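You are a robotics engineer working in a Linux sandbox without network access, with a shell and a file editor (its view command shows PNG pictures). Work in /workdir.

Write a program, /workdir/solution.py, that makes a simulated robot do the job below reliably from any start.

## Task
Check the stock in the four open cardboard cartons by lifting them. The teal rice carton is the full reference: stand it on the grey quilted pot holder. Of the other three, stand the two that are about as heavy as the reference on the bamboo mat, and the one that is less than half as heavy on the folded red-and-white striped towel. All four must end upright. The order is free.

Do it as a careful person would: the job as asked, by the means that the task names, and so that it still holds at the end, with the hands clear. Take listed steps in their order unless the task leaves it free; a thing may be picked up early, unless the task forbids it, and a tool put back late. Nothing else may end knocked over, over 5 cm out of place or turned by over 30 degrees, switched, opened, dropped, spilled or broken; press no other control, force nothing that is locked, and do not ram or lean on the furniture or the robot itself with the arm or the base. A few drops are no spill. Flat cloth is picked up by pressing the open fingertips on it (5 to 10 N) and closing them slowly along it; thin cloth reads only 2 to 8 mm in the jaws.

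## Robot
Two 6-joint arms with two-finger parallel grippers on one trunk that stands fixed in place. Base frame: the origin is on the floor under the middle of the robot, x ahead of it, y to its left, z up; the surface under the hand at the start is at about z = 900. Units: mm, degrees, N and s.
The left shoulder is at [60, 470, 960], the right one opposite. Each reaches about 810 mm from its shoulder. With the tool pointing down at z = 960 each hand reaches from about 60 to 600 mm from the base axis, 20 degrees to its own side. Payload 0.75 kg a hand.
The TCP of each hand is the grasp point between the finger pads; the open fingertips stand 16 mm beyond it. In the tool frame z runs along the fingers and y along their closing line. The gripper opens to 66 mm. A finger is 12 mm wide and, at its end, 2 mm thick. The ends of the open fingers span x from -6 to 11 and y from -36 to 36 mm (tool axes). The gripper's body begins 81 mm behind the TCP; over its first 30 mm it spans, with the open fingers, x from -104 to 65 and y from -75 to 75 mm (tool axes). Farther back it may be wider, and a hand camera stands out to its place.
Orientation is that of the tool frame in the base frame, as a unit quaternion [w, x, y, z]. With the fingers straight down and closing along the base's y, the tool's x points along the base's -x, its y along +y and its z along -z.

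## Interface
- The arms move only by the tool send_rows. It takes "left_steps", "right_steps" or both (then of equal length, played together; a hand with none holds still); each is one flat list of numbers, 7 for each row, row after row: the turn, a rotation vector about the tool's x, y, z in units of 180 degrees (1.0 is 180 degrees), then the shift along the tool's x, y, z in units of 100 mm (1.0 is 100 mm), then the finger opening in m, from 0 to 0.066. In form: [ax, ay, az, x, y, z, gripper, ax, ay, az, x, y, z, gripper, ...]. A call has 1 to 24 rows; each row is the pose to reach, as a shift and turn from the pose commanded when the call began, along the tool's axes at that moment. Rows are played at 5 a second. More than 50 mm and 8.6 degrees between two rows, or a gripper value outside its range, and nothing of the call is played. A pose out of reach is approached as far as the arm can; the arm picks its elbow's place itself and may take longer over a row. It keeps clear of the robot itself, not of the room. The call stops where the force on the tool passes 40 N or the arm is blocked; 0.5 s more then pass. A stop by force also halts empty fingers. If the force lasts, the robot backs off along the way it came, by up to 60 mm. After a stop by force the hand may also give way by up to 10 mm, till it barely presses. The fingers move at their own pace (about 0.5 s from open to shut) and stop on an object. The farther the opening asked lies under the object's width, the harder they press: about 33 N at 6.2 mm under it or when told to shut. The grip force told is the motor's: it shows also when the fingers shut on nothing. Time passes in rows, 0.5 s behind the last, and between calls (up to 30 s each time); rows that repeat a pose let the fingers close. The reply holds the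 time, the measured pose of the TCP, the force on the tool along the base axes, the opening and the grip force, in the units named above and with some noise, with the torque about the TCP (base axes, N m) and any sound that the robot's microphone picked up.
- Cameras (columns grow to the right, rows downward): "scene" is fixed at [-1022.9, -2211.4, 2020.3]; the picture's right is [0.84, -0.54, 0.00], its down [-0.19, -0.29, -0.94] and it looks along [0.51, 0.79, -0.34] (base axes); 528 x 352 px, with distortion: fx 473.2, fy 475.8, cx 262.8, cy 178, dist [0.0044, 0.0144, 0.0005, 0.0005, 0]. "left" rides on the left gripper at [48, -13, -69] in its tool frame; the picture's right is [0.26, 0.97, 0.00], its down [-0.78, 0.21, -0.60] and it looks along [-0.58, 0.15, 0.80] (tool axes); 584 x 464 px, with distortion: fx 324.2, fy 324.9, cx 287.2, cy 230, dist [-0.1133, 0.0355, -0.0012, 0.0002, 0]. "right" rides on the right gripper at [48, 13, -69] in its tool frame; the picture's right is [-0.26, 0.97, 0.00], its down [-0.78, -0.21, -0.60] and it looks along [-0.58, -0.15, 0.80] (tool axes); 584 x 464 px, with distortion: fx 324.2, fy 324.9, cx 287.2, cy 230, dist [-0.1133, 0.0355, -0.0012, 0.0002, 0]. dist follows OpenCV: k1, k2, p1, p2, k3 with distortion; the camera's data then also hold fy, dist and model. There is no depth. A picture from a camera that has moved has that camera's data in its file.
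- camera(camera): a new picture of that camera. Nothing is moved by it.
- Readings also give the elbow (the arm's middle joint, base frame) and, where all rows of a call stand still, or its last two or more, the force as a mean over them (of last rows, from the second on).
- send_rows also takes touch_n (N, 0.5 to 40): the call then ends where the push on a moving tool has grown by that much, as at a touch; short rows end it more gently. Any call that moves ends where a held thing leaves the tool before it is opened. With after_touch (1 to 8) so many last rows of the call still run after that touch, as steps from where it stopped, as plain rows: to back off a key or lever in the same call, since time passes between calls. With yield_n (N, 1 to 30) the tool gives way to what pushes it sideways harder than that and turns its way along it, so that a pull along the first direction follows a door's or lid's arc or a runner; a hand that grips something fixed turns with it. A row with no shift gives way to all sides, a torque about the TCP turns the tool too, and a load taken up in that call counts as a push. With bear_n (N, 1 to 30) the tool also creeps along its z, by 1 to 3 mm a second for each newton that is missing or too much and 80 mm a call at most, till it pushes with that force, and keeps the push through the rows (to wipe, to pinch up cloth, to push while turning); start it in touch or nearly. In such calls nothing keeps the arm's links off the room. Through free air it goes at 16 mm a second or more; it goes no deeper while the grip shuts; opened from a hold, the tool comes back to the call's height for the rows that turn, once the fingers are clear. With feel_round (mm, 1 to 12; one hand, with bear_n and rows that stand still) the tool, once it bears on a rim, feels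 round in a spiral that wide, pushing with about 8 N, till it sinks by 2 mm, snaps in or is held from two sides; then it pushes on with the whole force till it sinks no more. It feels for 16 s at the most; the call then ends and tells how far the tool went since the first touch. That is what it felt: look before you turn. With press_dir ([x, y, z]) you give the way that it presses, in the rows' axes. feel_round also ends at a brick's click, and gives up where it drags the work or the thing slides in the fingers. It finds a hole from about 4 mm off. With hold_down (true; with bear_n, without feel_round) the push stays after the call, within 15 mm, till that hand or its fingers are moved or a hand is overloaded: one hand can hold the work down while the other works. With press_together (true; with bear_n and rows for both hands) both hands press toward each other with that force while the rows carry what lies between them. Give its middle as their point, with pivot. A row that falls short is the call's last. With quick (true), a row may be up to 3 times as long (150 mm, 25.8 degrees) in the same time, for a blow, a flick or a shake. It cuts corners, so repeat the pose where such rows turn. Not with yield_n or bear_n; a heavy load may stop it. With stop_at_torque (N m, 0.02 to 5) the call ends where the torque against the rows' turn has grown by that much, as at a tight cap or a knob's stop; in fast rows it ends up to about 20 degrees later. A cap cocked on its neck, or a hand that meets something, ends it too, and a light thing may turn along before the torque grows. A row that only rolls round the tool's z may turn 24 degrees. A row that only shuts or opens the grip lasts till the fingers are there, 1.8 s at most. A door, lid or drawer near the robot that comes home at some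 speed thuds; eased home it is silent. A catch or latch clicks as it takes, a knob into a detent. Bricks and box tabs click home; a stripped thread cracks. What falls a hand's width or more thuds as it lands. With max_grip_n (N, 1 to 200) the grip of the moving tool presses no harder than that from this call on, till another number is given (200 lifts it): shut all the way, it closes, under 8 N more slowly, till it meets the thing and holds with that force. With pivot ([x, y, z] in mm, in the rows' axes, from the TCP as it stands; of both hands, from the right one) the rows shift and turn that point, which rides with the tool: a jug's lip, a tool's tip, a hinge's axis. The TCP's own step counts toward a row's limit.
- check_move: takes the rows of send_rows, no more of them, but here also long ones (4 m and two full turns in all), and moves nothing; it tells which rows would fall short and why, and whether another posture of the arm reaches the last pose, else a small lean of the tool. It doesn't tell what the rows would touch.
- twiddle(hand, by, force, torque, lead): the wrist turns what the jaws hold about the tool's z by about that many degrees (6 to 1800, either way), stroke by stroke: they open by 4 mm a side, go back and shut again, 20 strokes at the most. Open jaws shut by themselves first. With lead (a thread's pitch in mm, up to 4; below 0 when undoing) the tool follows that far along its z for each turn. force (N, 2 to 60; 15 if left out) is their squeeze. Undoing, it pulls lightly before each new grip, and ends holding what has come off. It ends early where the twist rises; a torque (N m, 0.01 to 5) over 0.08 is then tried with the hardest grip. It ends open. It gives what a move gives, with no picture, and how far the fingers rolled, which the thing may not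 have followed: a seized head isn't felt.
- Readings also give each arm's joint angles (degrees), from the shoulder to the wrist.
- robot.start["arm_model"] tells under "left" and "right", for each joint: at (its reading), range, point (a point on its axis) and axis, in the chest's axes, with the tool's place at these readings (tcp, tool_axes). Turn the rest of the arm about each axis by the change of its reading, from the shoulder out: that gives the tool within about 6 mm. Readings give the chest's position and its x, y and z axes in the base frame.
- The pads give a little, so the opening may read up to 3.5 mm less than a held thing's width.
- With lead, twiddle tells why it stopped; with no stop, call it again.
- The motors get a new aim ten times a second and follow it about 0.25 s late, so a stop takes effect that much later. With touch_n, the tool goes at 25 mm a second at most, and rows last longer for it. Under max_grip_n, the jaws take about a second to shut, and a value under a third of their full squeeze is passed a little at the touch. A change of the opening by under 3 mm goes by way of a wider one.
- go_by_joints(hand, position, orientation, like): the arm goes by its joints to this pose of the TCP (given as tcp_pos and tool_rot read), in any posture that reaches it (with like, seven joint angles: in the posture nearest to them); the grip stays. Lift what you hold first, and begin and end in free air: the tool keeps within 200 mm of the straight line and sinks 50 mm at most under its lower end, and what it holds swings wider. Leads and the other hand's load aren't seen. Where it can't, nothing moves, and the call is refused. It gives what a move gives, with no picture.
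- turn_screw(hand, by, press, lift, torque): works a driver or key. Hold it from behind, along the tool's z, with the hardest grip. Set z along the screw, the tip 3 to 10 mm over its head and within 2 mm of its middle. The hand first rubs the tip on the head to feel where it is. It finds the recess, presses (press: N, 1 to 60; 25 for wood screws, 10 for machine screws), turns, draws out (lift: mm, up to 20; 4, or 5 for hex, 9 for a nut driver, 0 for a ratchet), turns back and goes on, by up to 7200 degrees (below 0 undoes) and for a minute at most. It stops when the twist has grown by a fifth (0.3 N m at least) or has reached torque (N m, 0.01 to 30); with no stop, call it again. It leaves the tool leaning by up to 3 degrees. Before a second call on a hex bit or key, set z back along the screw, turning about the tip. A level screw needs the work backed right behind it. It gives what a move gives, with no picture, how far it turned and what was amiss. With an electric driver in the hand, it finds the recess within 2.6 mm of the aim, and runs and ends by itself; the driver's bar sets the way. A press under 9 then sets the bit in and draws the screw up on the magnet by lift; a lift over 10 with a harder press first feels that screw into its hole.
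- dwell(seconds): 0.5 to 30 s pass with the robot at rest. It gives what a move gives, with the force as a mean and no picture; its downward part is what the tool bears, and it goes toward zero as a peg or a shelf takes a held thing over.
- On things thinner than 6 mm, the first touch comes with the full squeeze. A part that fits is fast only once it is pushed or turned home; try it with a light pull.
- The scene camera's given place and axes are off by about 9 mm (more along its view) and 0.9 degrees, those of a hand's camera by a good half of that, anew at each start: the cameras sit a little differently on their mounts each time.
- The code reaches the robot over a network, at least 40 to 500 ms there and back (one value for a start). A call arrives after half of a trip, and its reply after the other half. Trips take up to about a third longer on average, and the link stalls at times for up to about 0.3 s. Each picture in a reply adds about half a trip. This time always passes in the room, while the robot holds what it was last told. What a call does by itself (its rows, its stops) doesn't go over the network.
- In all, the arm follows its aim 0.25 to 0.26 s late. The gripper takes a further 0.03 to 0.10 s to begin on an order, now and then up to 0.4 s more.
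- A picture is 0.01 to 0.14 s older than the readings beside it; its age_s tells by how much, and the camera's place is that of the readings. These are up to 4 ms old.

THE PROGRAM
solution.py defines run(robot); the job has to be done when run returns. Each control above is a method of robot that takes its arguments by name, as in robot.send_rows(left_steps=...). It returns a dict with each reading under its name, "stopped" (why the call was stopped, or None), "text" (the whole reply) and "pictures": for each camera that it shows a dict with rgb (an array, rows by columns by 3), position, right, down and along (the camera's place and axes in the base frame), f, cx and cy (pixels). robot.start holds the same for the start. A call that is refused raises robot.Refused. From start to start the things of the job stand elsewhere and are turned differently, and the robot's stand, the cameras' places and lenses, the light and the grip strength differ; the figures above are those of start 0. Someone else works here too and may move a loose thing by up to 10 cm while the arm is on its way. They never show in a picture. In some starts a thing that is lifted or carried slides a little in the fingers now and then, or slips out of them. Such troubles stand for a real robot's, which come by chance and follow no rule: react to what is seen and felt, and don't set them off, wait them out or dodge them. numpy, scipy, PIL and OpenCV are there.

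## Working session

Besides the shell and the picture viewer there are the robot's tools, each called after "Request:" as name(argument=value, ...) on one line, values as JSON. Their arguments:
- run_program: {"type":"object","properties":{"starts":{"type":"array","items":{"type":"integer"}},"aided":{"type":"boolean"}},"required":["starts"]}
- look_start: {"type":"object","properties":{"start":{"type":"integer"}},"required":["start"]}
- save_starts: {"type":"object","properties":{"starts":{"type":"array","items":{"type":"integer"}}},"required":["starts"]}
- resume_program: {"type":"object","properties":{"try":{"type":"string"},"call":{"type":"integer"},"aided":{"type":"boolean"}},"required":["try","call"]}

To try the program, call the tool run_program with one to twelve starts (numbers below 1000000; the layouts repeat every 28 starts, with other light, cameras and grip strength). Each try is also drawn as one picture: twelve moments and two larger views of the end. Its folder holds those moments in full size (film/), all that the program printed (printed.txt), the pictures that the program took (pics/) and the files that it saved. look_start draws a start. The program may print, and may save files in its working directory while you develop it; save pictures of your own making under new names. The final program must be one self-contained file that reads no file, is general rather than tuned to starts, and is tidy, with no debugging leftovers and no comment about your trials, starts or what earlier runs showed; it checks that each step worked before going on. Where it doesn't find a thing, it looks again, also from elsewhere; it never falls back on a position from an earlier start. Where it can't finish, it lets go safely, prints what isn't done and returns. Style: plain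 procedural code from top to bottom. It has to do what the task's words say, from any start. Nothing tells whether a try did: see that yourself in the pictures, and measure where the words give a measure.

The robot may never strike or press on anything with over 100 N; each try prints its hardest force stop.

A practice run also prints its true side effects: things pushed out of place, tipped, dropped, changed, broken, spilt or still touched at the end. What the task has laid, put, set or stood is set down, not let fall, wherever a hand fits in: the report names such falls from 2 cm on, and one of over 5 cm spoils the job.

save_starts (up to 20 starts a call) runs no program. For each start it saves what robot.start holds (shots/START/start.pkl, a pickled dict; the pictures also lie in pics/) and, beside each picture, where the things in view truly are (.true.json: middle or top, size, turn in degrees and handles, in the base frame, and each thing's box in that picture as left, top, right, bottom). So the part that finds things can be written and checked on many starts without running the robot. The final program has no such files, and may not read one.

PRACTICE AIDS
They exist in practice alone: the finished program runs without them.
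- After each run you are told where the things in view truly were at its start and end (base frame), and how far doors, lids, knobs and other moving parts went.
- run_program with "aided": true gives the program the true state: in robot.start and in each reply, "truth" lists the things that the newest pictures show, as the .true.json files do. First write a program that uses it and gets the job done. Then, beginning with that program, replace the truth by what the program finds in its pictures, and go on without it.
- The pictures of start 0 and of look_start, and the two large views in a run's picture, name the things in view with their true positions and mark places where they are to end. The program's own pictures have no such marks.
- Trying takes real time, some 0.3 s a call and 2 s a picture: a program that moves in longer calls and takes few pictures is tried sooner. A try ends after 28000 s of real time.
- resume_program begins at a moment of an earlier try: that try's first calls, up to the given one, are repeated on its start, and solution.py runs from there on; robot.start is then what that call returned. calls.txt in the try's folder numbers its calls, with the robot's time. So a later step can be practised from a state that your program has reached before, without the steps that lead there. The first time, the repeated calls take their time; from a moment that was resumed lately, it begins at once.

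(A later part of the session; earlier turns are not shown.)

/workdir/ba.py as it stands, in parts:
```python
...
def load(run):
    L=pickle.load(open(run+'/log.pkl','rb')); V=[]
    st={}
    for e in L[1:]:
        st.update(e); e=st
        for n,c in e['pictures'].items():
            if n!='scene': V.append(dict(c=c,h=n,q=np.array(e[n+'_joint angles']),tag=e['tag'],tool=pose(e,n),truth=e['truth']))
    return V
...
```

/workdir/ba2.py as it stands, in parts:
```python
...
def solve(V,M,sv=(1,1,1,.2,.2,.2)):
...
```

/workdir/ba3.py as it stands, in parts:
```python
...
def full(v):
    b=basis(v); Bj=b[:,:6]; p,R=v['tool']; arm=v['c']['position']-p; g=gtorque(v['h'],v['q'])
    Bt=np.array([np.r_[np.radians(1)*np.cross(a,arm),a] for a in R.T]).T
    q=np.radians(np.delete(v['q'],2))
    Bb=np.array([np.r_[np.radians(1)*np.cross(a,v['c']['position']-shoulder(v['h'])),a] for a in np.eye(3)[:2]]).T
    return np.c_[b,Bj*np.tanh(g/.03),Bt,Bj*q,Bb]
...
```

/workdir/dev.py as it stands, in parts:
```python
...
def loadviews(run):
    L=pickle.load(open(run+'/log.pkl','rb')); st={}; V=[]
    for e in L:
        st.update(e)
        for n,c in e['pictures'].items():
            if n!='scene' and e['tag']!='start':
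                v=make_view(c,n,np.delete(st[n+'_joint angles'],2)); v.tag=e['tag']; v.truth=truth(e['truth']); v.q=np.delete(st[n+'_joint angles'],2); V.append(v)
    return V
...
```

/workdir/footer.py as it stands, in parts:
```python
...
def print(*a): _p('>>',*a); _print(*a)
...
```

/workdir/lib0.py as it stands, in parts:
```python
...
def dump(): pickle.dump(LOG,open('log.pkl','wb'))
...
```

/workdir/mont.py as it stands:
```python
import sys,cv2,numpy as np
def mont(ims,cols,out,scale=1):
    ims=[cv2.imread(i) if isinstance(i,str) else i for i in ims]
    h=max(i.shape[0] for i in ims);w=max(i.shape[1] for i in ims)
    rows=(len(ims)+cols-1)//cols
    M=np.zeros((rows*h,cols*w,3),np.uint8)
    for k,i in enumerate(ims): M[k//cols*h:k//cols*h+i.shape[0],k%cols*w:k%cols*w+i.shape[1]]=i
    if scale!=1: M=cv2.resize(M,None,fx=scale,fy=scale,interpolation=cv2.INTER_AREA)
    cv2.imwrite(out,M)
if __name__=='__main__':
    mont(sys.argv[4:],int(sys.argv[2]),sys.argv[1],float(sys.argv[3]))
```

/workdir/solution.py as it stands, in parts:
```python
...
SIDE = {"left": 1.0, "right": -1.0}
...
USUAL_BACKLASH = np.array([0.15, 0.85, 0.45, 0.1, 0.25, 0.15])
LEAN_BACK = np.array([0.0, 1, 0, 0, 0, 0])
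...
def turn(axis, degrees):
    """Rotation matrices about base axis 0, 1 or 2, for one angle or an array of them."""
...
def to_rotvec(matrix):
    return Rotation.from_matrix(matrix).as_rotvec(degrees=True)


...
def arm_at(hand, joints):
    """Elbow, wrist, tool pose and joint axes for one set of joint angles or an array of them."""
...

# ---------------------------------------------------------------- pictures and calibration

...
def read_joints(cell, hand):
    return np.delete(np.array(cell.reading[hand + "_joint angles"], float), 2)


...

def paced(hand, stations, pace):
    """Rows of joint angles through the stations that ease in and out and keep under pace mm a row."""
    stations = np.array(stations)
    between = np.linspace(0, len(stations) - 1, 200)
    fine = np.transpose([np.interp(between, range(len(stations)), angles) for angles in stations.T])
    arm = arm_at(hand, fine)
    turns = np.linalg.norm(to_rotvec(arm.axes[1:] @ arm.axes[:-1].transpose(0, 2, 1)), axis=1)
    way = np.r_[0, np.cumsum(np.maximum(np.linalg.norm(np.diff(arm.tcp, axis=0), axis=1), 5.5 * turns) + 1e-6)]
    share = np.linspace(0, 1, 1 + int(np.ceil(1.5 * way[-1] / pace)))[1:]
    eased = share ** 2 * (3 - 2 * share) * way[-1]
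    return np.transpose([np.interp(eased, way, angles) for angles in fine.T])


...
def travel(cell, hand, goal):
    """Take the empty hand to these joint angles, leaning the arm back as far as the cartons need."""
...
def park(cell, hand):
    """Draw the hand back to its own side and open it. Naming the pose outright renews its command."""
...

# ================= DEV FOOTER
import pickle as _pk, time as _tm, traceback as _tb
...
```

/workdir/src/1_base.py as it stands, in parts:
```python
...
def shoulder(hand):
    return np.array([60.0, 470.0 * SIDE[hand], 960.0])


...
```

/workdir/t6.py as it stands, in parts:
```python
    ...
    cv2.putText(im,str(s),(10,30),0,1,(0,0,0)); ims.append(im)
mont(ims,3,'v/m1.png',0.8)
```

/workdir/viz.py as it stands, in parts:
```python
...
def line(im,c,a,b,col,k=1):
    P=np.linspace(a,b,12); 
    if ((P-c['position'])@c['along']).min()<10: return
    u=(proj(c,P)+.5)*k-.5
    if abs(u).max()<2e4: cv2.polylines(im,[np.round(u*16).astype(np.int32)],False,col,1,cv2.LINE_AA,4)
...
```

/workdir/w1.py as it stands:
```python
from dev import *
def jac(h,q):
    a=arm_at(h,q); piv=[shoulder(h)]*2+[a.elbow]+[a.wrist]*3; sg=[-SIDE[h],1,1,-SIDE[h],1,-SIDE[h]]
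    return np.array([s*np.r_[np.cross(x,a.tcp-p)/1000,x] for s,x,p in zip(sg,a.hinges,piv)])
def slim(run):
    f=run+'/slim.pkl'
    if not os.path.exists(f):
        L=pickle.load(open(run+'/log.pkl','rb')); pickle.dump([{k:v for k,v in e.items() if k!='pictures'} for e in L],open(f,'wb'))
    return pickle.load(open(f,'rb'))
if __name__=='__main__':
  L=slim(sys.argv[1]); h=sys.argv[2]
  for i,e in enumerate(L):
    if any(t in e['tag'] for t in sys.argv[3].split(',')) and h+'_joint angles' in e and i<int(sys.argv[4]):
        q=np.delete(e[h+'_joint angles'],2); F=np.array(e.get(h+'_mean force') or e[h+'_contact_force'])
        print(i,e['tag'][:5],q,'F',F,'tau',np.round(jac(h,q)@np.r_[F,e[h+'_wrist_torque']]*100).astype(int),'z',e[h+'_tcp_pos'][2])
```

```bash
cd /workdir && python3 - <<'EOF'
from w1 import *
for run in ('014_start6','014_start3','014_start26'):
    L=slim('runs/'+run)
    print(run)
    i0=[i for i,e in enumerate(L) if e['call']=='go_by_joints'][2]
    t0=L[i0]['clock']; last=-9
    for e in L[i0:i0+60]:
        if 'left_joint angles' in e and e['clock']-last>3 and e['clock']-t0<50:
            last=e['clock']; print(round(e['clock']-t0,1),e['left_contact_force'],e['left_wrist_torque'],e['left_tcp_pos'])
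print(slim('runs/014_start1')[163]['stopped'])
EOF
```

```text
014_start6
0.0 [0.8, 2.2, 10.3] [0.01, 0.34, -0.27] [294.9, 403.3, 1256.1]
5.1 [-0.2, 0.4, 4.6] [0.11, 0.26, -0.07] [295.9, 403.5, 1254.4]
8.2 [-1.8, -0.6, 3.3] [0.1, 0.18, -0.06] [296.1, 403.5, 1254.0]
11.5 [-0.7, -0.5, 1.0] [0.1, 0.13, -0.04] [296.1, 403.4, 1253.5]
16.7 [-1.1, 0.6, 0.6] [0.1, 0.12, -0.02] [296.4, 403.4, 1253.1]
29.1 [-0.1, 1.9, -10.7] [-0.18, -0.2, 0.05] [275.4, 395.5, 1254.2]
32.8 [-12.4, 8.0, -23.0] [0.37, 0.26, -0.1] [314.1, 234.4, 1325.0]
36.3 [-15.3, 14.4, -22.0] [0.27, 0.32, -0.2] [396.1, 109.0, 1306.0]
44.5 [13.6, -0.1, 13.4] [0.0, -0.32, 0.29] [294.0, 400.6, 1256.7]
49.5 [-4.6, -1.7, -5.5] [-0.08, -0.26, 0.07] [296.3, 402.4, 1253.1]
014_start3
0.0 [-4.4, 1.1, -1.9] [-0.04, 0.1, -0.05] [295.9, 403.8, 1253.4]
6.1 [-4.1, 0.0, -2.4] [-0.04, 0.05, -0.01] [296.4, 403.7, 1253.2]
9.8 [-2.9, 1.1, -1.6] [-0.04, 0.08, -0.01] [296.7, 403.6, 1253.3]
13.5 [-2.6, 0.9, -0.8] [-0.02, 0.03, -0.01] [296.8, 403.5, 1253.2]
19.3 [-2.5, -0.5, -1.5] [0.0, -0.01, 0.03] [297.0, 403.5, 1253.1]
33.5 [-1.2, 5.9, -1.9] [0.29, 0.3, 0.13] [316.9, 43.7, 1145.5]
38.6 [0.3, -3.5, 7.8] [0.25, 0.3, 0.12] [315.8, 45.6, 1150.5]
43.7 [-1.7, 3.3, 2.5] [0.34, 0.1, 0.23] [314.5, 46.3, 1151.0]
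47.6 [-10.2, 14.8, -7.5] [0.35, 0.17, 0.22] [388.2, 68.1, 1109.5]
014_start26
0.0 [-7.3, -0.7, -10.9] [-0.11, -0.32, 0.11] [296.4, 403.6, 1252.3]
4.8 [-5.4, -0.2, -6.6] [-0.1, -0.26, 0.09] [296.6, 403.4, 1252.5]
10.6 [-3.9, -0.5, -5.3] [-0.04, -0.19, 0.03] [296.7, 403.3, 1252.6]
15.5 [-3.4, 0.8, -2.6] [-0.06, -0.12, 0.04] [296.8, 403.3, 1252.6]
31.7 [-2.4, 0.1, -1.1] [0.0, -0.03, -0.03] [297.2, 403.2, 1252.3]
36.0 [-2.2, 0.0, -1.2] [-0.02, -0.03, -0.05] [297.3, 403.2, 1252.2]
40.3 [-2.0, 0.3, -1.1] [-0.03, -0.05, -0.03] [297.4, 403.2, 1252.1]
45.0 [-0.6, -0.7, -1.1] [-0.03, -0.03, 0.04] [297.5, 403.2, 1252.0]
48.5 [-0.8, 0.1, -1.2] [0.02, -0.01, -0.01] [297.5, 403.2, 1252.0]
stopped in row 4 (right hand): the force on the tool passed its limit at 40 N (the readings are from after the stop); the commanded pose is now the measured one
```

```bash
cd /workdir && cat > e7.py <<'EOF'
import pickle
def raw(cell,h,goal,n,rest):
    sh=np.r_[np.linspace(0,1,n+1)[1:],np.ones(rest)]; sh=1-(1-sh)**1.6
    aims=cell.aim[h]+sh[:,None]*(goal-cell.aim[h]); base,g=arm_at(h,cell.aim[h]),arm_at(h,aims)
    steps=np.c_[to_rotvec(base.axes.T@g.axes)/180,(g.tcp-base.tcp)@base.axes/100,np.full(len(aims),.066)]
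    cell.reading.update(cell.robot.send_rows(**{h+'_steps':steps.ravel().tolist()})); cell.aim[h]=goal
def run(robot):
    cell=SimpleNamespace(robot=robot,reading=dict(robot.start),things={},jaws={h:66.0 for h in SIDE},slack={h:np.zeros(6) for h in SIDE},backlash=dict.fromkeys(SIDE,USUAL_BACKLASH))
    cell.aim={h:read_joints(cell,h) for h in SIDE}; D=[]
    def rec(*tag): D.append((tag,h,cell.aim[h].copy(),read_joints(cell,h),np.array(cell.reading[h+'_mean force']),cell.reading['clock'],cell.reading['stopped']))
    for h in SIDE: travel(cell,h,cell.aim[h]-15*LEAN_BACK)
    for h in SIDE: park(cell,h)
    for h,q in (('right',[0,11,84,52,62,-77.]),('left',[12,24,55,20,70,0.])):
        travel(cell,h,np.array(q)); a0=cell.aim[h].copy()
        for k,d in enumerate(([0,-4.2,-4.2,0,8.4,0],[0,-5.5,7,0,-1.5,0])):
            for j in range(4):
                raw(cell,h,a0+d,8,3); rec(k,'+')
                raw(cell,h,a0,8,3); rec(k,'-')
        for t in (3,3,6,12,25,5):
            cell.reading.update(robot.dwell(seconds=t)); rec('dwell',t)
    pickle.dump(D,open('d.pkl','wb'))
EOF
cat src/*.py e7.py > solution.py
cat > w2.py <<'EOF'
from dev import *
for run in sorted(glob.glob('runs/'+sys.argv[1]+'*')):
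    D=pickle.load(open(run+'/d.pkl','rb'))
    for h in ('right','left'):
        for k in (0,1,'dwell'):
            E=[d for d in D if d[1]==h and d[0][0]==k]; q=np.array([d[3] for d in E]); a=np.array([d[2] for d in E]); F=np.array([d[4] for d in E])
            r=turn(2,-SIDE[h]*q[0,0])[:,0]; Fr=F@r
            if k=='dwell': print('      dwell Fr',Fr,'Fz',F[:,2],'lag',(q-a)[[0,-1]][:,1:3].ravel())
            else: print(run[-2:],h[0],k,'amp',np.array([(Fr[::2]-Fr[1::2]).mean()/2,(F[::2,2]-F[1::2,2]).mean()/2]),'meanFr',(Fr[::2]+Fr[1::2])/2,'meanFz',(F[::2,2]+F[1::2,2])/2,'moved',(q[2::2]-q[3::2]).mean(0)[1:3])
EOF
```

```text
(no output)
```

Request:
run_program(starts=[3,6,26], aided=true)

```text
start 3: the program ran to its end; ended at 249 s after 53 calls; force stops 0; side effects: none; picture: runs/015_start3/film.png
truly, at the start (base frame, mm): fragrant rice box middle [397.0, 49.0, 985.0], turned -2.0 degrees; pot holder middle [493.0, 274.0, 906.0], turned 146.0 degrees; tea box middle [387.0, -326.0, 939.0], turned 180.0 degrees; folded tea towel middle [601.0, -430.0, 908.0], turned 115.0 degrees; pasta box middle [381.0, -56.0, 995.0], turned 98.0 degrees; bamboo mat middle [662.0, -100.0, 902.0], turned -90.0 degrees; dishwasher tablet box middle [327.0, -180.0, 987.0], turned -178.0 degrees
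truly, at the end (base frame, mm): fragrant rice box middle [397.0, 49.0, 985.0], turned -2.0 degrees; pot holder middle [493.0, 274.0, 906.0], turned 146.0 degrees; tea box middle [387.0, -326.0, 939.0], turned 180.0 degrees; folded tea towel middle [601.0, -430.0, 908.0], turned 115.0 degrees; pasta box middle [381.0, -56.0, 995.0], turned 98.0 degrees; bamboo mat middle [662.0, -100.0, 902.0], turned -90.0 degrees; dishwasher tablet box middle [327.0, -180.0, 987.0], turned -178.0 degrees; dish rack middle [850.0, 500.0, 963.0], turned -90.0 degrees

start 6: the program ran to its end; ended at 236 s after 53 calls; force stops 0; side effects: none; picture: runs/015_start6/film.png
truly, at the start (base frame, mm): fragrant rice box middle [466.0, 165.0, 985.0], turned -176.0 degrees; pot holder middle [555.0, 352.0, 906.0], turned 65.0 degrees; tea box middle [441.0, -250.0, 939.0], turned -156.0 degrees; folded tea towel middle [530.0, -428.0, 908.0], turned -90.0 degrees; pasta box middle [420.0, 15.0, 995.0], turned -174.0 degrees; bamboo mat middle [680.0, -87.0, 902.0], turned -90.0 degrees; dishwasher tablet box middle [444.0, -116.0, 987.0], turned -174.0 degrees
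truly, at the end (base frame, mm): fragrant rice box middle [466.0, 165.0, 985.0], turned -176.0 degrees; pot holder middle [555.0, 352.0, 906.0], turned 65.0 degrees; tea box middle [441.0, -250.0, 939.0], turned -156.0 degrees; folded tea towel middle [530.0, -428.0, 908.0], turned -90.0 degrees; pasta box middle [420.0, 15.0, 995.0], turned -174.0 degrees; bamboo mat middle [680.0, -87.0, 902.0], turned -90.0 degrees; dishwasher tablet box middle [444.0, -116.0, 987.0], turned -174.0 degrees

start 26: the program ran to its end; ended at 229 s after 53 calls; force stops 0; side effects: none; picture: runs/015_start26/film.png
truly, at the start (base frame, mm): fragrant rice box middle [451.0, -34.0, 985.0], turned -2.0 degrees; pot holder middle [568.0, 219.0, 906.0], turned -172.0 degrees; tea box middle [382.0, -349.0, 939.0], turned 175.0 degrees; folded tea towel middle [406.0, -540.0, 908.0], turned 35.0 degrees; pasta box middle [382.0, -122.0, 995.0], turned -160.0 degrees; bamboo mat middle [670.0, -200.0, 902.0], turned -90.0 degrees; dishwasher tablet box middle [403.0, -227.0, 987.0], turned 174.0 degrees
truly, at the end (base frame, mm): fragrant rice box middle [451.0, -34.0, 985.0], turned -2.0 degrees; pot holder middle [568.0, 219.0, 906.0], turned -172.0 degrees; tea box middle [382.0, -349.0, 939.0], turned 175.0 degrees; folded tea towel middle [406.0, -540.0, 908.0], turned 35.0 degrees; pasta box middle [382.0, -122.0, 995.0], turned -160.0 degrees; bamboo mat middle [670.0, -200.0, 902.0], turned -90.0 degrees; dishwasher tablet box middle [403.0, -227.0, 987.0], turned 174.0 degrees; dish rack middle [850.0, 400.0, 963.0], turned -90.0 degrees
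```

```bash
cd /workdir && python3 w2.py 015
```

```text
26 r 0 amp [-0.5 -6.7] meanFr [1.6 1.9 0.5 1.5] meanFz [-0.7 -1.  -1.7 -0.7] moved [-2.4 -3.3]
26 r 1 amp [16.4  4.2] meanFr [0.9 0.9 1.9 0.8] meanFz [-1.2 -1.3 -0.8 -1.3] moved [-3.6  6.1]
      dwell Fr [-13.6 -10.4  -7.7  -4.9  -2.7  -1.9] Fz [-4.5 -2.9 -1.6 -0.4  0.2  0.2] lag [0.3 0.5 0.8 0.2]
26 l 0 amp [-0.7 -7.6] meanFr [ 1.  -0.2  2.   1.5] meanFz [-0.9 -2.2 -0.8 -0.9] moved [-2.  -3.4]
26 l 1 amp [24.3  9.6] meanFr [0.3 0.9 0.3 1. ] meanFz [-1.6 -1.5 -1.8 -1.7] moved [-3.2  6.2]
      dwell Fr [-20.5 -15.7 -11.4  -6.9  -2.2  -1.8] Fz [-9.3 -6.7 -4.2 -1.9  0.8  0.4] lag [0.5 0.2 1.  0. ]
t3 r 0 amp [ 1.  -5.8] meanFr [1.  2.  1.4 1.3] meanFz [-1.3 -0.1 -1.3 -0.8] moved [-2.3 -3.4]
t3 r 1 amp [17.1  4.3] meanFr [0.7 0.9 0.8 0.8] meanFz [-1.5 -1.5 -1.7 -1.3] moved [-3.6  6.1]
      dwell Fr [-14.2 -10.8  -7.8  -3.   -1.9  -1.2] Fz [-4.7 -3.1 -1.5  0.9  0.5  0.2] lag [0.2 0.8 0.7 0.6]
t3 l 0 amp [-0.  -6.4] meanFr [1.7 4.5 5.4 2. ] meanFz [-0.7  1.6  1.9 -0.3] moved [-2.4 -3.3]
t3 l 1 amp [22.9  9.4] meanFr [ 0.9  0.9  0.8 -0.3] meanFz [-0.9 -1.  -0.8 -1.7] moved [-3.3  5.8]
      dwell Fr [-18.9 -13.7  -9.7  -5.9  -3.3  -2.2] Fz [-8.5 -5.7 -3.4 -1.6 -0.5 -0.3] lag [0.4 0.7 0.9 0.5]
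t6 r 0 amp [-1. -8.] meanFr [1.9 0.3 1.4 1.2] meanFz [-1.2 -2.  -1.3 -1.3] moved [-2.2 -3.4]
t6 r 1 amp [19.1  5.2] meanFr [0.9 0.8 1.1 1.1] meanFz [-1.3 -1.5 -1.2 -1.3] moved [-3.   5.7]
      dwell Fr [-13.8 -10.2  -7.4  -4.8  -2.7  -1.8] Fz [-4.2 -2.5 -1.1 -0.1  0.4  0.3] lag [0.2 0.8 0.6 0.5]
t6 l 0 amp [-0.7 -8. ] meanFr [-0.7  3.   0.4  1.9] meanFz [-2.3 -0.  -1.8 -0.9] moved [-1.9 -3.2]
t6 l 1 amp [27. 11.] meanFr [0.7 0.1 0.9 0.8] meanFz [-1.7 -1.6 -1.5 -1.2] moved [-3.2  6. ]
      dwell Fr [-23.7 -17.9 -12.7  -9.5  -6.6  -3.5] Fz [-11.   -7.8  -4.7  -3.1  -1.9  -0.5] lag [0.3 0.7 1.  0. ]
```

```bash
cd /workdir && cat > w3.py <<'EOF'
from w1 import *
for name,q,obs in (('r',[0,8,87,52,62,-77.],(17.5,4.6,0,-6.8)),('l',[0,21,58,20,70,0.],(24.7,10,-.5,-7.3)),('e45',[0,22,52,0,72,0],(26.5,14.5)),('e22',[0,32,35,0,80,0],(32,15))):
    J=jac('left',np.array(q))[:,:3]
    for lam in (0,0.03,0.05):
        G=np.linalg.solve(J.T@J+lam**2*np.eye(3),J.T)
        A=np.array([G[0,1:3]*[1,-1],G[2,1:3]*[1,-1],G[0,1:3],G[2,1:3]])[:len(obs)]
        x=np.linalg.lstsq(A,obs,rcond=None)[0]; print(name,lam,x,A@x,obs)
R=[]
for run in glob.glob('runs/01[34]*'):
    for e in slim(run):
        for h in SIDE:
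            if h+'_joint angles' in e:
                q=np.delete(e[h+'_joint angles'],2); F=np.array(e[h+'_contact_force']); a=arm_at(h,q)
                R.append((np.linalg.norm(a.tcp-shoulder(h)),np.linalg.norm(F),e[h+'_finger_force']>10,q[2],*(F@turn(2,-SIDE[h]*q[0]))))
R=np.array(R)
for lo in range(400,760,30):
    print(lo,*[(k,m.sum(),np.sort(R[m,1])[-4:],R[m][R[m,1].argmax(),4:] if m.any() else '') for k in (0,1) for m in [(R[:,0]>=lo)&(R[:,0]<lo+30)&(R[:,2]==k)]])
EOF
python3 w3.py | sed 's/array//g;s/np.int64//g'; grep -A22 "set_down tea" runs/014_start1/dev.txt | cut -c1-150 | head -19
```

```text
r 0 [3.4 4.4] [16.4  0.3 -2.3 -8.4] (17.5, 4.6, 0, -6.8)
r 0.03 [3.4 4.5] [16.4  0.3 -2.4 -8.4] (17.5, 4.6, 0, -6.8)
r 0.05 [3.5 4.6] [16.3  0.3 -2.4 -8.6] (17.5, 4.6, 0, -6.8)
l 0 [4.5 6.7] [ 22.6   1.6  -4.8 -11. ] (24.7, 10, -0.5, -7.3)
l 0.03 [4.5 6.8] [ 22.5   1.6  -4.8 -11.1] (24.7, 10, -0.5, -7.3)
l 0.05 [4.6 6.9] [ 22.4   1.7  -4.9 -11.3] (24.7, 10, -0.5, -7.3)
e45 0 [-0.7 13.9] [26.5 14.5] (26.5, 14.5)
e45 0.03 [-0.6 14. ] [26.5 14.5] (26.5, 14.5)
e45 0.05 [-0.5 14.2] [26.5 14.5] (26.5, 14.5)
e22 0 [ 0.9 16. ] [32. 15.] (32, 15)
e22 0.03 [ 1.  16.2] [32. 15.] (32, 15)
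e22 0.05 [ 1.2 16.5] [32. 15.] (32, 15)
400 (0, (66), ([19.8, 20.1, 20.2, 21. ]), ([-15.3,   0.5, -14.4])) (1, (30), ([23.2, 23.5, 23.9, 24.6]), ([ 5.3,  0.4, 24. ]))
430 (0, (65), ([22.3, 22.9, 23.4, 24.5]), ([23. ,  0.1,  8.4])) (1, (42), ([23.1, 23.2, 24.9, 25.3]), ([-19.3,  -0.5, -16.3]))
460 (0, (78), ([24.2, 24.8, 25.8, 25.8]), ([-20.1,  -1. , -16.2])) (1, (53), ([26.2, 28.1, 28.3, 31.2]), ([30.4, -0.2,  7.3]))
490 (0, (232), ([30.5, 32. , 33.1, 33.5]), ([30.8, -0.2, 13.1])) (1, (60), ([30.5, 31.6, 34. , 36.4]), ([-29.7,   1.5, -21. ]))
520 (0, (138), ([29.9, 30.5, 30.8, 31.5]), ([-27.1,  -0. , -16.2])) (1, (100), ([32.8, 32.8, 33.5, 33.9]), ([-27.3,   0.4, -20.2]))
550 (0, (168), ([32.5, 33. , 33.4, 33.6]), ([30.1, -1.2, 14.8])) (1, (51), ([35.3, 35.7, 35.9, 36. ]), ([-28.7,   0.6, -21.7]))
580 (0, (180), ([31.8, 31.8, 32.5, 32.7]), ([-24.4,   1.2, -21.7])) (1, (37), ([37.4, 37.7, 37.7, 38.8]), ([-32.9,   0.1, -20.6]))
610 (0, (26), ([24.4, 27.7, 29.6, 34.6]), ([31.9,  0. , 13.3])) (1, (32), ([36.3, 37.7, 38.4, 38.9]), ([-33. ,   0.5, -20.6]))
640 (0, (11), ([22.2, 24.3, 26.4, 28.2]), ([27.5, -0.4,  6.3])) (1, (32), ([37.4, 38.1, 38.4, 39.7]), ([-36.7,   1.1, -15. ]))
670 (0, (2), ([17.8, 28.1]), ([-26.9,  -0.6,  -8.1])) (1, (13), ([32.8, 34.2, 37.6, 39.5]), ([-35.5,   0.4, -17.3]))
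700 (0, (1), ([7.4]), ([ 7.1, -1.6,  1.2])) (1, (6), ([25.1, 27.5, 32.4, 36.7]), ([-34.4,   0. , -12.8]))
730 (0, (0), ([], dtype=float64), '') (1, (0), ([], dtype=float64), '')
-- set_down tea call 150 t 320.6
   mv 151 miss [-2.1  0.1 -0. ] y-2.1 pos [ 283.3 -386.8  980.7] el 126 F [2 1 6] g 3.9 24.0 T [ 316. -381.   27.  -87.    2.]
   mv 152 miss [-0.   0.2  0.1] y-0.0 pos [ 281.2 -386.9  975.6] el 126 F [ 1 -1  6] g 3.9 23.6 T [ 314. -381.   21.  -87.    2.]
   mv 153 miss [-0.1  0.1 -1.6] y-0.1 pos [ 281.3 -386.8  972.2] el 127 F [ 1  0 13] g 3.9 24.1 T [ 313. -381.   18.  -87.    2.]
   mv 154 miss [-1.9 -0.1 -4.8] y-1.9 pos [ 283.1 -386.6  972. ] el 127 F [ 1  3 32] g 4.1 24.2 T [ 315. -381.   17.  -87.    0.]
   mv 155 miss [-1.8  0.1 -3.3] y-1.8 pos [ 283.  -386.8  970.3] el 128 F [ 1  0 35] g 4.1 23.6 T [ 315. -381.   17.  -87.    0.]
   mv 156 miss [ 0.6 -0.4 -1.7] y0.6 pos [ 280.6 -386.4  967. ] el 128 F [-2 -4 29] g 3.2 23.8 T [ 313. -381.   18.  -87.    2.]
   mv 157 miss [ 0.1 -0.4 -0.6] y0.1 pos [ 281.1 -386.3  962.6] el 128 F [-4 -3 35] g 2.9 24.1 T [ 314. -381.   17.  -87.    2.]
   mv 158 miss [-0.8 -0.9 -1.1] y-0.9 pos [ 282.  -385.9  958.6] el 129 F [-3 -1 36] g 2.7 23.7 T [ 315. -381.   17.  -87.    0.]
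   mv 159 miss [-1.1 -0.5 -0.6] y-1.2 pos [ 282.3 -386.2  954.2] el 129 F [ 0  3 37] g 2.6 24.1 T [ 315. -381.   17.  -87.    0.]
   mv 160 miss [-0.6 -0.4 -0.7] y-0.6 pos [ 281.8 -386.4  949.9] el 130 F [-1  0 36] g 2.6 23.8 T [ 314. -381.   17.  -87.    0.]
   mv 161 miss [-0.2 -0.2 -0.7] y-0.2 pos [ 281.4 -386.6  945.6] el 131 F [ 1  0 37] g 2.7 24.2 T [ 314. -381.   17.  -87.    0.]
   !! moved other towel [ 313. -382.    0. -176.    0.] -> [ 311. -383.    0. -176.    0.] in set_down tea call 162
   mv 162 miss [0.2 0.5 0.5] y0.2 pos [ 281.  -387.3  940. ] el 132 F [ 2  1 38] g 2.6 23.8 T [ 314. -381.   17.  -86.    0.]
   !! STOP 163 set_down tea stopped in row 4 (right hand): the force on the tool passed its limit at 40 N (the readings are from after the stop); the 
   mv 163 miss [ 0.1  0.5 -0.5] y0.1 pos [ 281.1 -387.2  935.5] el 132 F [1 1 3] g 2.6 23.9 T [ 314. -381.   17.  -86.    0.]
   mv 164 miss [-0.9 -0.1 -4.5] y-0.9 pos [ 282.1 -386.6  935. ] el 132 F [ 1  1 32] g 2.6 23.9 T [ 315. -381.   17.  -86.    0.]
   !! STOP 165 set_down tea stopped in row 4 (right hand): the force on the tool passed its limit at 40 N (the readings are from after the stop); the 
   mv 165 miss [-1.9 -0.5 -5.4] y-1.9 pos [ 283.1 -386.2  935.4] el 132 F [1 0 3] g 2.6 24.8 T [ 316. -381.   17.  -87.    0.]
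```

```bash
cd /workdir && cat > w3.py <<'EOF'
from w1 import *
im=np.full((500,1300,3),255,np.uint8)
for k,run in enumerate(sorted(glob.glob('runs/01[34]*'))):
    for e in slim(run):
        for h in SIDE:
            if h+'_joint angles' in e:
                q=np.delete(e[h+'_joint angles'],2); F=np.array(e[h+'_contact_force'])@turn(2,-SIDE[h]*q[0]); ld=e[h+'_finger_force']>10
                if e['stopped'] and ld: print(run[-2:],e['tag'],q)
                cv2.circle(im,(int(q[2]*10),int(490-np.linalg.norm(F)*11)),3 if ld else 1,(0,0,255) if F[0]<0 else (255,0,0),-1)
for v in range(0,45,5): cv2.line(im,(0,490-v*11),(1300,490-v*11),(200,200,200)); cv2.putText(im,str(v),(0,490-v*11),0,.5,(0,0,0))
for v in range(10,130,10): cv2.putText(im,str(v),(v*10-8,498),0,.5,(0,0,0))
cv2.imwrite('v/m1.png',im)
EOF
python3 w3.py; grep -A14 "lift rice" runs/014_start26/dev.txt | cut -c1-140 | sed -n '1,8p;33,46p'
```

```text
t1 set_down tea [ 24.  -16.6 132.   -3.2  66.  111.2]
t1 set_down tea [ 24.  -16.7 132.1  -3.2  65.2 111.5]
26 set_down rice [ 65.9  44.4  41.8 -57.3  70.4  70.1]
26 lift rice [ 67.   42.7  39.5 -57.3  72.9  68.4]
26 carry rice [ 66.2  44.   40.4 -57.   72.9  68.8]
26 carry rice [ 65.2  42.4  45.3 -57.   71.2  70.5]
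t3 set_down tablets [ 23.9  34.7  43.  -11.7  75.4  23.4]
t6 carry tablets [ 25.8  31.9  44.  -18.6  71.8  22.7]
-- lift rice call 323 t 655.3
   mv 324 miss [-0.3 -1.8 13.1] y-1.8 pos [ 464.6  -29.1 1072.5] el 36 F [-14  34 -15] g 47.1 32.7 T [449. -28.  30.  -1.   1.]
   mv 325 miss [-1.2  3.3 12. ] y3.3 pos [ 465.5  -34.2 1073.6] el 36 F [  7 -12  -4] g 47.1 33.1 T [450. -34.  32.  -2.   1.]
   mv 326 miss [-0.4  1.2 12.5] y1.1 pos [ 464.7  -32.1 1073.2] el 36 F [ 16 -33  -2] g 47.1 33.0 T [449. -31.  31.  -2.   1.]
   mv 327 miss [ 0.7  4.2 13.4] y4.3 pos [ 463.6  -35.1 1072.2] el 36 F [  8 -20   2] g 47.1 33.1 T [449. -35.  30.  -2.   1.]
   mv 328 miss [-2.9 -0.2 14. ] y-0.3 pos [ 467.2  -30.7 1071.7] el 36 F [  4 -11  -7] g 47.1 33.2 T [452. -30.  30.  -2.   1.]
-- set_down rice call 328 t 663.5
   !! STOP 329 set_down rice stopped in row 6 (left hand): the force on the tool passed its limit at 40 N (the readings are from after the s
   find pasta 8 7 120 [ 622.3 -335.7    0.8] err [3.3 8.3 0.8] [64 74 83 54]
   find tablets 8 7 120 [ 644.7 -202.1   -1.5] err [1.7 8.9 0.5] [ 92  94  92 100]
   find rice 8 7 120 [453.6 -24.6  -0.8] err [5.6 7.4 1.2] [ 84  97  95 100]
--
-- lift rice call 483 t 968.1
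   mv 484 miss [-0.   1.  15.4] y1.0 pos [ 461.1  -28.8 1070.2] el 40 F [-14  32 -14] g 47.1 32.9 T [448. -29.  28.  -2.   1.]
   mv 485 miss [-0.8 -0.7  0.7] y-0.7 pos [ 461.9  -27.2 1085. ] el 37 F [ -9  22 -13] g 47.1 32.8 T [449. -28.  43.  -1.   2.]
   load 6.74 backlash [15 55 62 20 50 30]
>> The rice carton weighs 1.8 N.
-- carry rice call 489 t 980.5
   !! STOP 490 carry rice stopped in row 5 (left hand): the force on the tool passed its limit at 40 N (the readings are from after the stop
   mv 490 miss [19.2 61.1 22.1] y60.8 pos [ 463.6  -28.2 1056.6] el 40 F [-11  28 -13] g 47.1 32.6 T [450. -27.  14.  -2.   1.]
   !! STOP 491 carry rice stopped in row 6 (left hand): the force on the tool passed its limit at 40 N (the readings are from after the stop
   mv 491 miss [ 38.8 120.1  35.1] y117.5 pos [ 468.8  -17.7 1043.6] el 45 F [-12  29 -10] g 47.1 32.7 T [455. -16.   2.  -1.   2.]
```

View /workdir/v/m1.png

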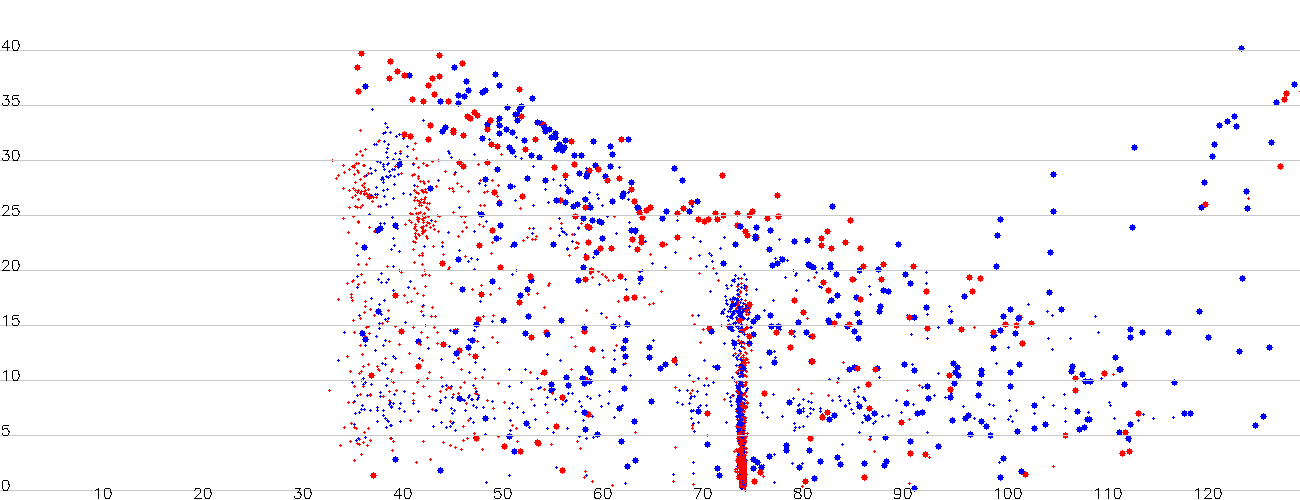

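```bash
cd /workdir && python3 - <<'EOF'
from w1 import *
L=slim('runs/014_start26')
for i in range(323,329): print(i,L[i]['left_joint angles'],L[i]['left_tcp_pos'],[l for l in L[i]['text'].split('\n') if not l.startswith(('left_','right_','chest','clock','truth'))][:4])
EOF
grep -B2 "isn't where" runs/014_start26/dev.txt runs/014_start1/dev.txt | grep find | cut -c1-150; grep -A1 "^PLAN rice" runs/014_start26/dev.txt | cut -c1-150 | head -4;  grep -A1 "^PLAN pasta" runs/014_start1/dev.txt | cut -c1-150|head -2; grep -A8 "close_in pasta" runs/014_start1/dev.txt | grep find | head -3
```

```text
323 [66.0, 43.0, 0.0, 45.9, -59.3, 67.9, 73.9] [459.6, -36.5, 1050.9] ["left joints allow a turn about the tool's z of: [250.0, -100.0]", 'head pan, tilt: [-19.5, 32.9]']
324 [66.0, 44.9, 0.0, 36.1, -56.4, 74.4, 66.5] [458.7, -31.3, 1080.4] ["left joints allow a turn about the tool's z of: [240.0, -100.0]", 'head pan, tilt: [-19.5, 32.9]']
325 [66.0, 44.9, 0.0, 36.2, -56.4, 72.8, 66.7] [459.1, -36.8, 1081.7] ["left joints allow a turn about the tool's z of: [240.0, -100.0]", 'head pan, tilt: [-19.5, 32.9]']
326 [66.1, 44.8, 0.0, 36.5, -56.8, 73.4, 66.4] [458.4, -34.4, 1081.4] ["left joints allow a turn about the tool's z of: [240.0, -100.0]", 'head pan, tilt: [-19.5, 32.9]']
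327 [66.2, 44.9, 0.0, 36.4, -56.4, 72.9, 67.4] [458.0, -36.8, 1080.2] ["left joints allow a turn about the tool's z of: [240.0, -100.0]", 'head pan, tilt: [-19.5, 32.9]']
328 [65.8, 44.9, 0.0, 36.5, -56.6, 73.3, 66.3] [461.0, -33.0, 1080.5] ["left joints allow a turn about the tool's z of: [240.0, -110.0]", 'head pan, tilt: [-19.5, 32.9]']
runs/014_start26/dev.txt-   find rice 1 0 40 [480.1 -30.  179.3] err [29.1  4.   1.3] [ 56  92  85 100]
runs/014_start26/dev.txt-   find rice 1 1 40 [491.6 -56.5   9.1] err [ 40.6 -22.5  11.1] [ 38  60   9 100]
runs/014_start26/dev.txt-   find rice 1 0 40 [481.9 -31.4  -0.6] err [30.9  2.6  1.4] [ 57  94  85 100]
runs/014_start26/dev.txt-   find rice 1 0 40 [482.5 -36.6  -3.1] err [31.5 -2.6 -1.1] [ 59  96  85 100]
runs/014_start26/dev.txt-   find rice 1 0 40 [474.1 -25.4  -1.6] err [26.1  6.6  0.4] [ 70  93  85 100]
runs/014_start26/dev.txt-   find rice 1 0 40 [478.  -30.2   0.5] err [30.   1.8  2.5] [ 57  95  85 100]
runs/014_start1/dev.txt-   find pasta 1 9 40 [305.1  35.5 165.4] err [ 2.1 -1.5 -0.6] [ 96  97  26 100]
runs/014_start1/dev.txt-   find pasta 1 9 40 [305.7  35.5 165.4] err [ 2.7 -1.5 -0.6] [ 96  97  27 100]
PLAN rice left tilt 60.0 depth 36 w 48 [457.1 -27.4  -0.5] [510.7 103.5   3.9] [564.2 234.4   8.4] cost -0.6
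-- close_in rice call 189 t 378.6
--
PLAN rice left tilt 60.0 depth 36 w 48 [458.1 -27.   -0.8] [458.1 -27.   -0.8] [565.7 234.6   8.1] cost 0.4
PLAN pasta left tilt -30.0 depth 27 w 4.0 [306.   34.6 166.9] [446.   84.6 173.2] [528.3  99.3 179.4] cost 2.9
-- close_in pasta call 191 t 394.7
   find pasta 1 8 40 [306.2  35.  166.5] err [ 3.2 -2.   0.5] [ 96  97  39 100]
   find pasta 1 0 40 [306.6  34.7 164.5] err [ 3.6 -2.3 -1.5] [87 97 24 90]
   find pasta 1 9 40 [305.1  35.5 165.4] err [ 2.1 -1.5 -0.6] [ 96  97  26 100]
```

```bash
cd /workdir
cat > replay.py <<'EOF'
import pickle,sys,os,numpy as np
class Halt(BaseException): pass
def replay(run,n,hook=None,src=None):
    L=pickle.load(open(run+'/log.pkl','rb')); G={}
    exec((src or open(run+'/solution.py').read()).split('# ================= DEV FOOTER')[0],G)
    class R:
        Refused=type('Refused',(Exception,),{}); start=L[0]; k=0
        def __getattr__(s,name):
            def f(**kw):
                R.k+=1; fr=sys._getframe(1); G['_cell']=fr.f_locals['cell']
                if hook: hook(R.k,fr,G)
                if R.k>=n: os._exit(0) if not hook.__dict__.get('soft') else None
                return L[R.k]
            return f
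    G['run'](R())
EOF
cat > d1.py <<'EOF'
from replay import *
import cv2
from mont import mont
np.set_printoptions(suppress=True,precision=1,linewidth=170)
def hook(k,fr,G):
    if 322<=k<=327:
        l=fr.f_locals; print(k,'now',l['now'],'goal',l['stations'][-1],'lead',l['lead'],'aim',l['aims'][-1],flush=True)
    if k in (189,327): print(G['_cell'].arm_errors['left'],flush=True)
L=pickle.load(open('runs/014_start26/log.pkl','rb'))
mont([e['pictures']['left']['rgb'][...,::-1] for e in L if e['call']=='camera' and 'close_in rice' in e['tag']][:8],4,'v/m1.png',0.6); del L
replay('runs/014_start26',328,hook)
EOF
python3 d1.py
```

```text
The tea carton weighs 1.5 N.
The tablets carton weighs 5.5 N.
The pasta carton weighs 4.2 N.
[ 1.9  0.1  0.5 -1.6 -0.7 -0.1 -0.1  0.2 -0.4  0.1 -0.1 -0.  -0.  -0.4 -0.3  0.5 -0.  -0.   0. ]
The rice carton needs another go: it isn't where it was.
The rice carton needs another go: it isn't where it was.
The rice carton needs another go: it isn't where it was.
The rice carton needs another go: it isn't where it was.
322 now [ 67.6  40.3  47.8 -59.9  69.8  74.6] goal [ 66.   42.5  46.7 -59.6  68.   74.7] lead [-0.2  0.1 -0.8 -0.2  0.  -0.3] aim [ 65.9  42.6  45.2 -59.7  68.   74.4]
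323 now [ 66.   42.9  46.4 -59.8  67.9  74.5] goal [ 66.   42.9  46.4 -59.8  67.9  74.5] lead [-0.1 -0.3 -1.2  0.1  0.1 -0.1] aim [ 65.9  42.6  45.2 -59.7  68.   74.4]
324 now [ 66.   43.   45.9 -59.3  67.9  73.9] goal [ 66.1  43.9  36.2 -56.8  73.2  66.6] lead [-0.1 -0.4 -0.7 -0.4  0.1  0.5] aim [ 66.   43.5  35.6 -57.2  74.   66.8]
325 now [ 66.   44.9  36.1 -56.4  74.4  66.5] goal [ 66.1  43.9  36.2 -56.8  73.2  66.6] lead [ 0.  -1.4 -0.5 -0.8 -0.4  0.3] aim [ 66.2  41.6  36.2 -57.7  72.2  67.1]
326 now [ 66.   44.9  36.2 -56.4  72.8  66.7] goal [ 66.1  43.9  36.2 -56.8  73.2  66.6] lead [ 0.2 -3.3 -0.  -1.3 -0.6  0.4] aim [ 66.2  40.2  36.4 -58.2  73.1  66.9]
327 now [ 66.1  44.8  36.5 -56.8  73.4  66.4] goal [ 66.1  43.9  36.2 -56.8  73.2  66.6] lead [ 0.1 -4.6 -0.1 -1.4 -0.3  0.5] aim [ 66.1  39.3  35.6 -58.2  72.4  67.3]
[ 1.6 -0.   0.5 -1.5 -0.7 -0.3 -0.2  0.4 -0.3  0.1 -0.   0.2 -0.1 -0.5 -0.6  0.6  0.1  0.1  0. ]
```

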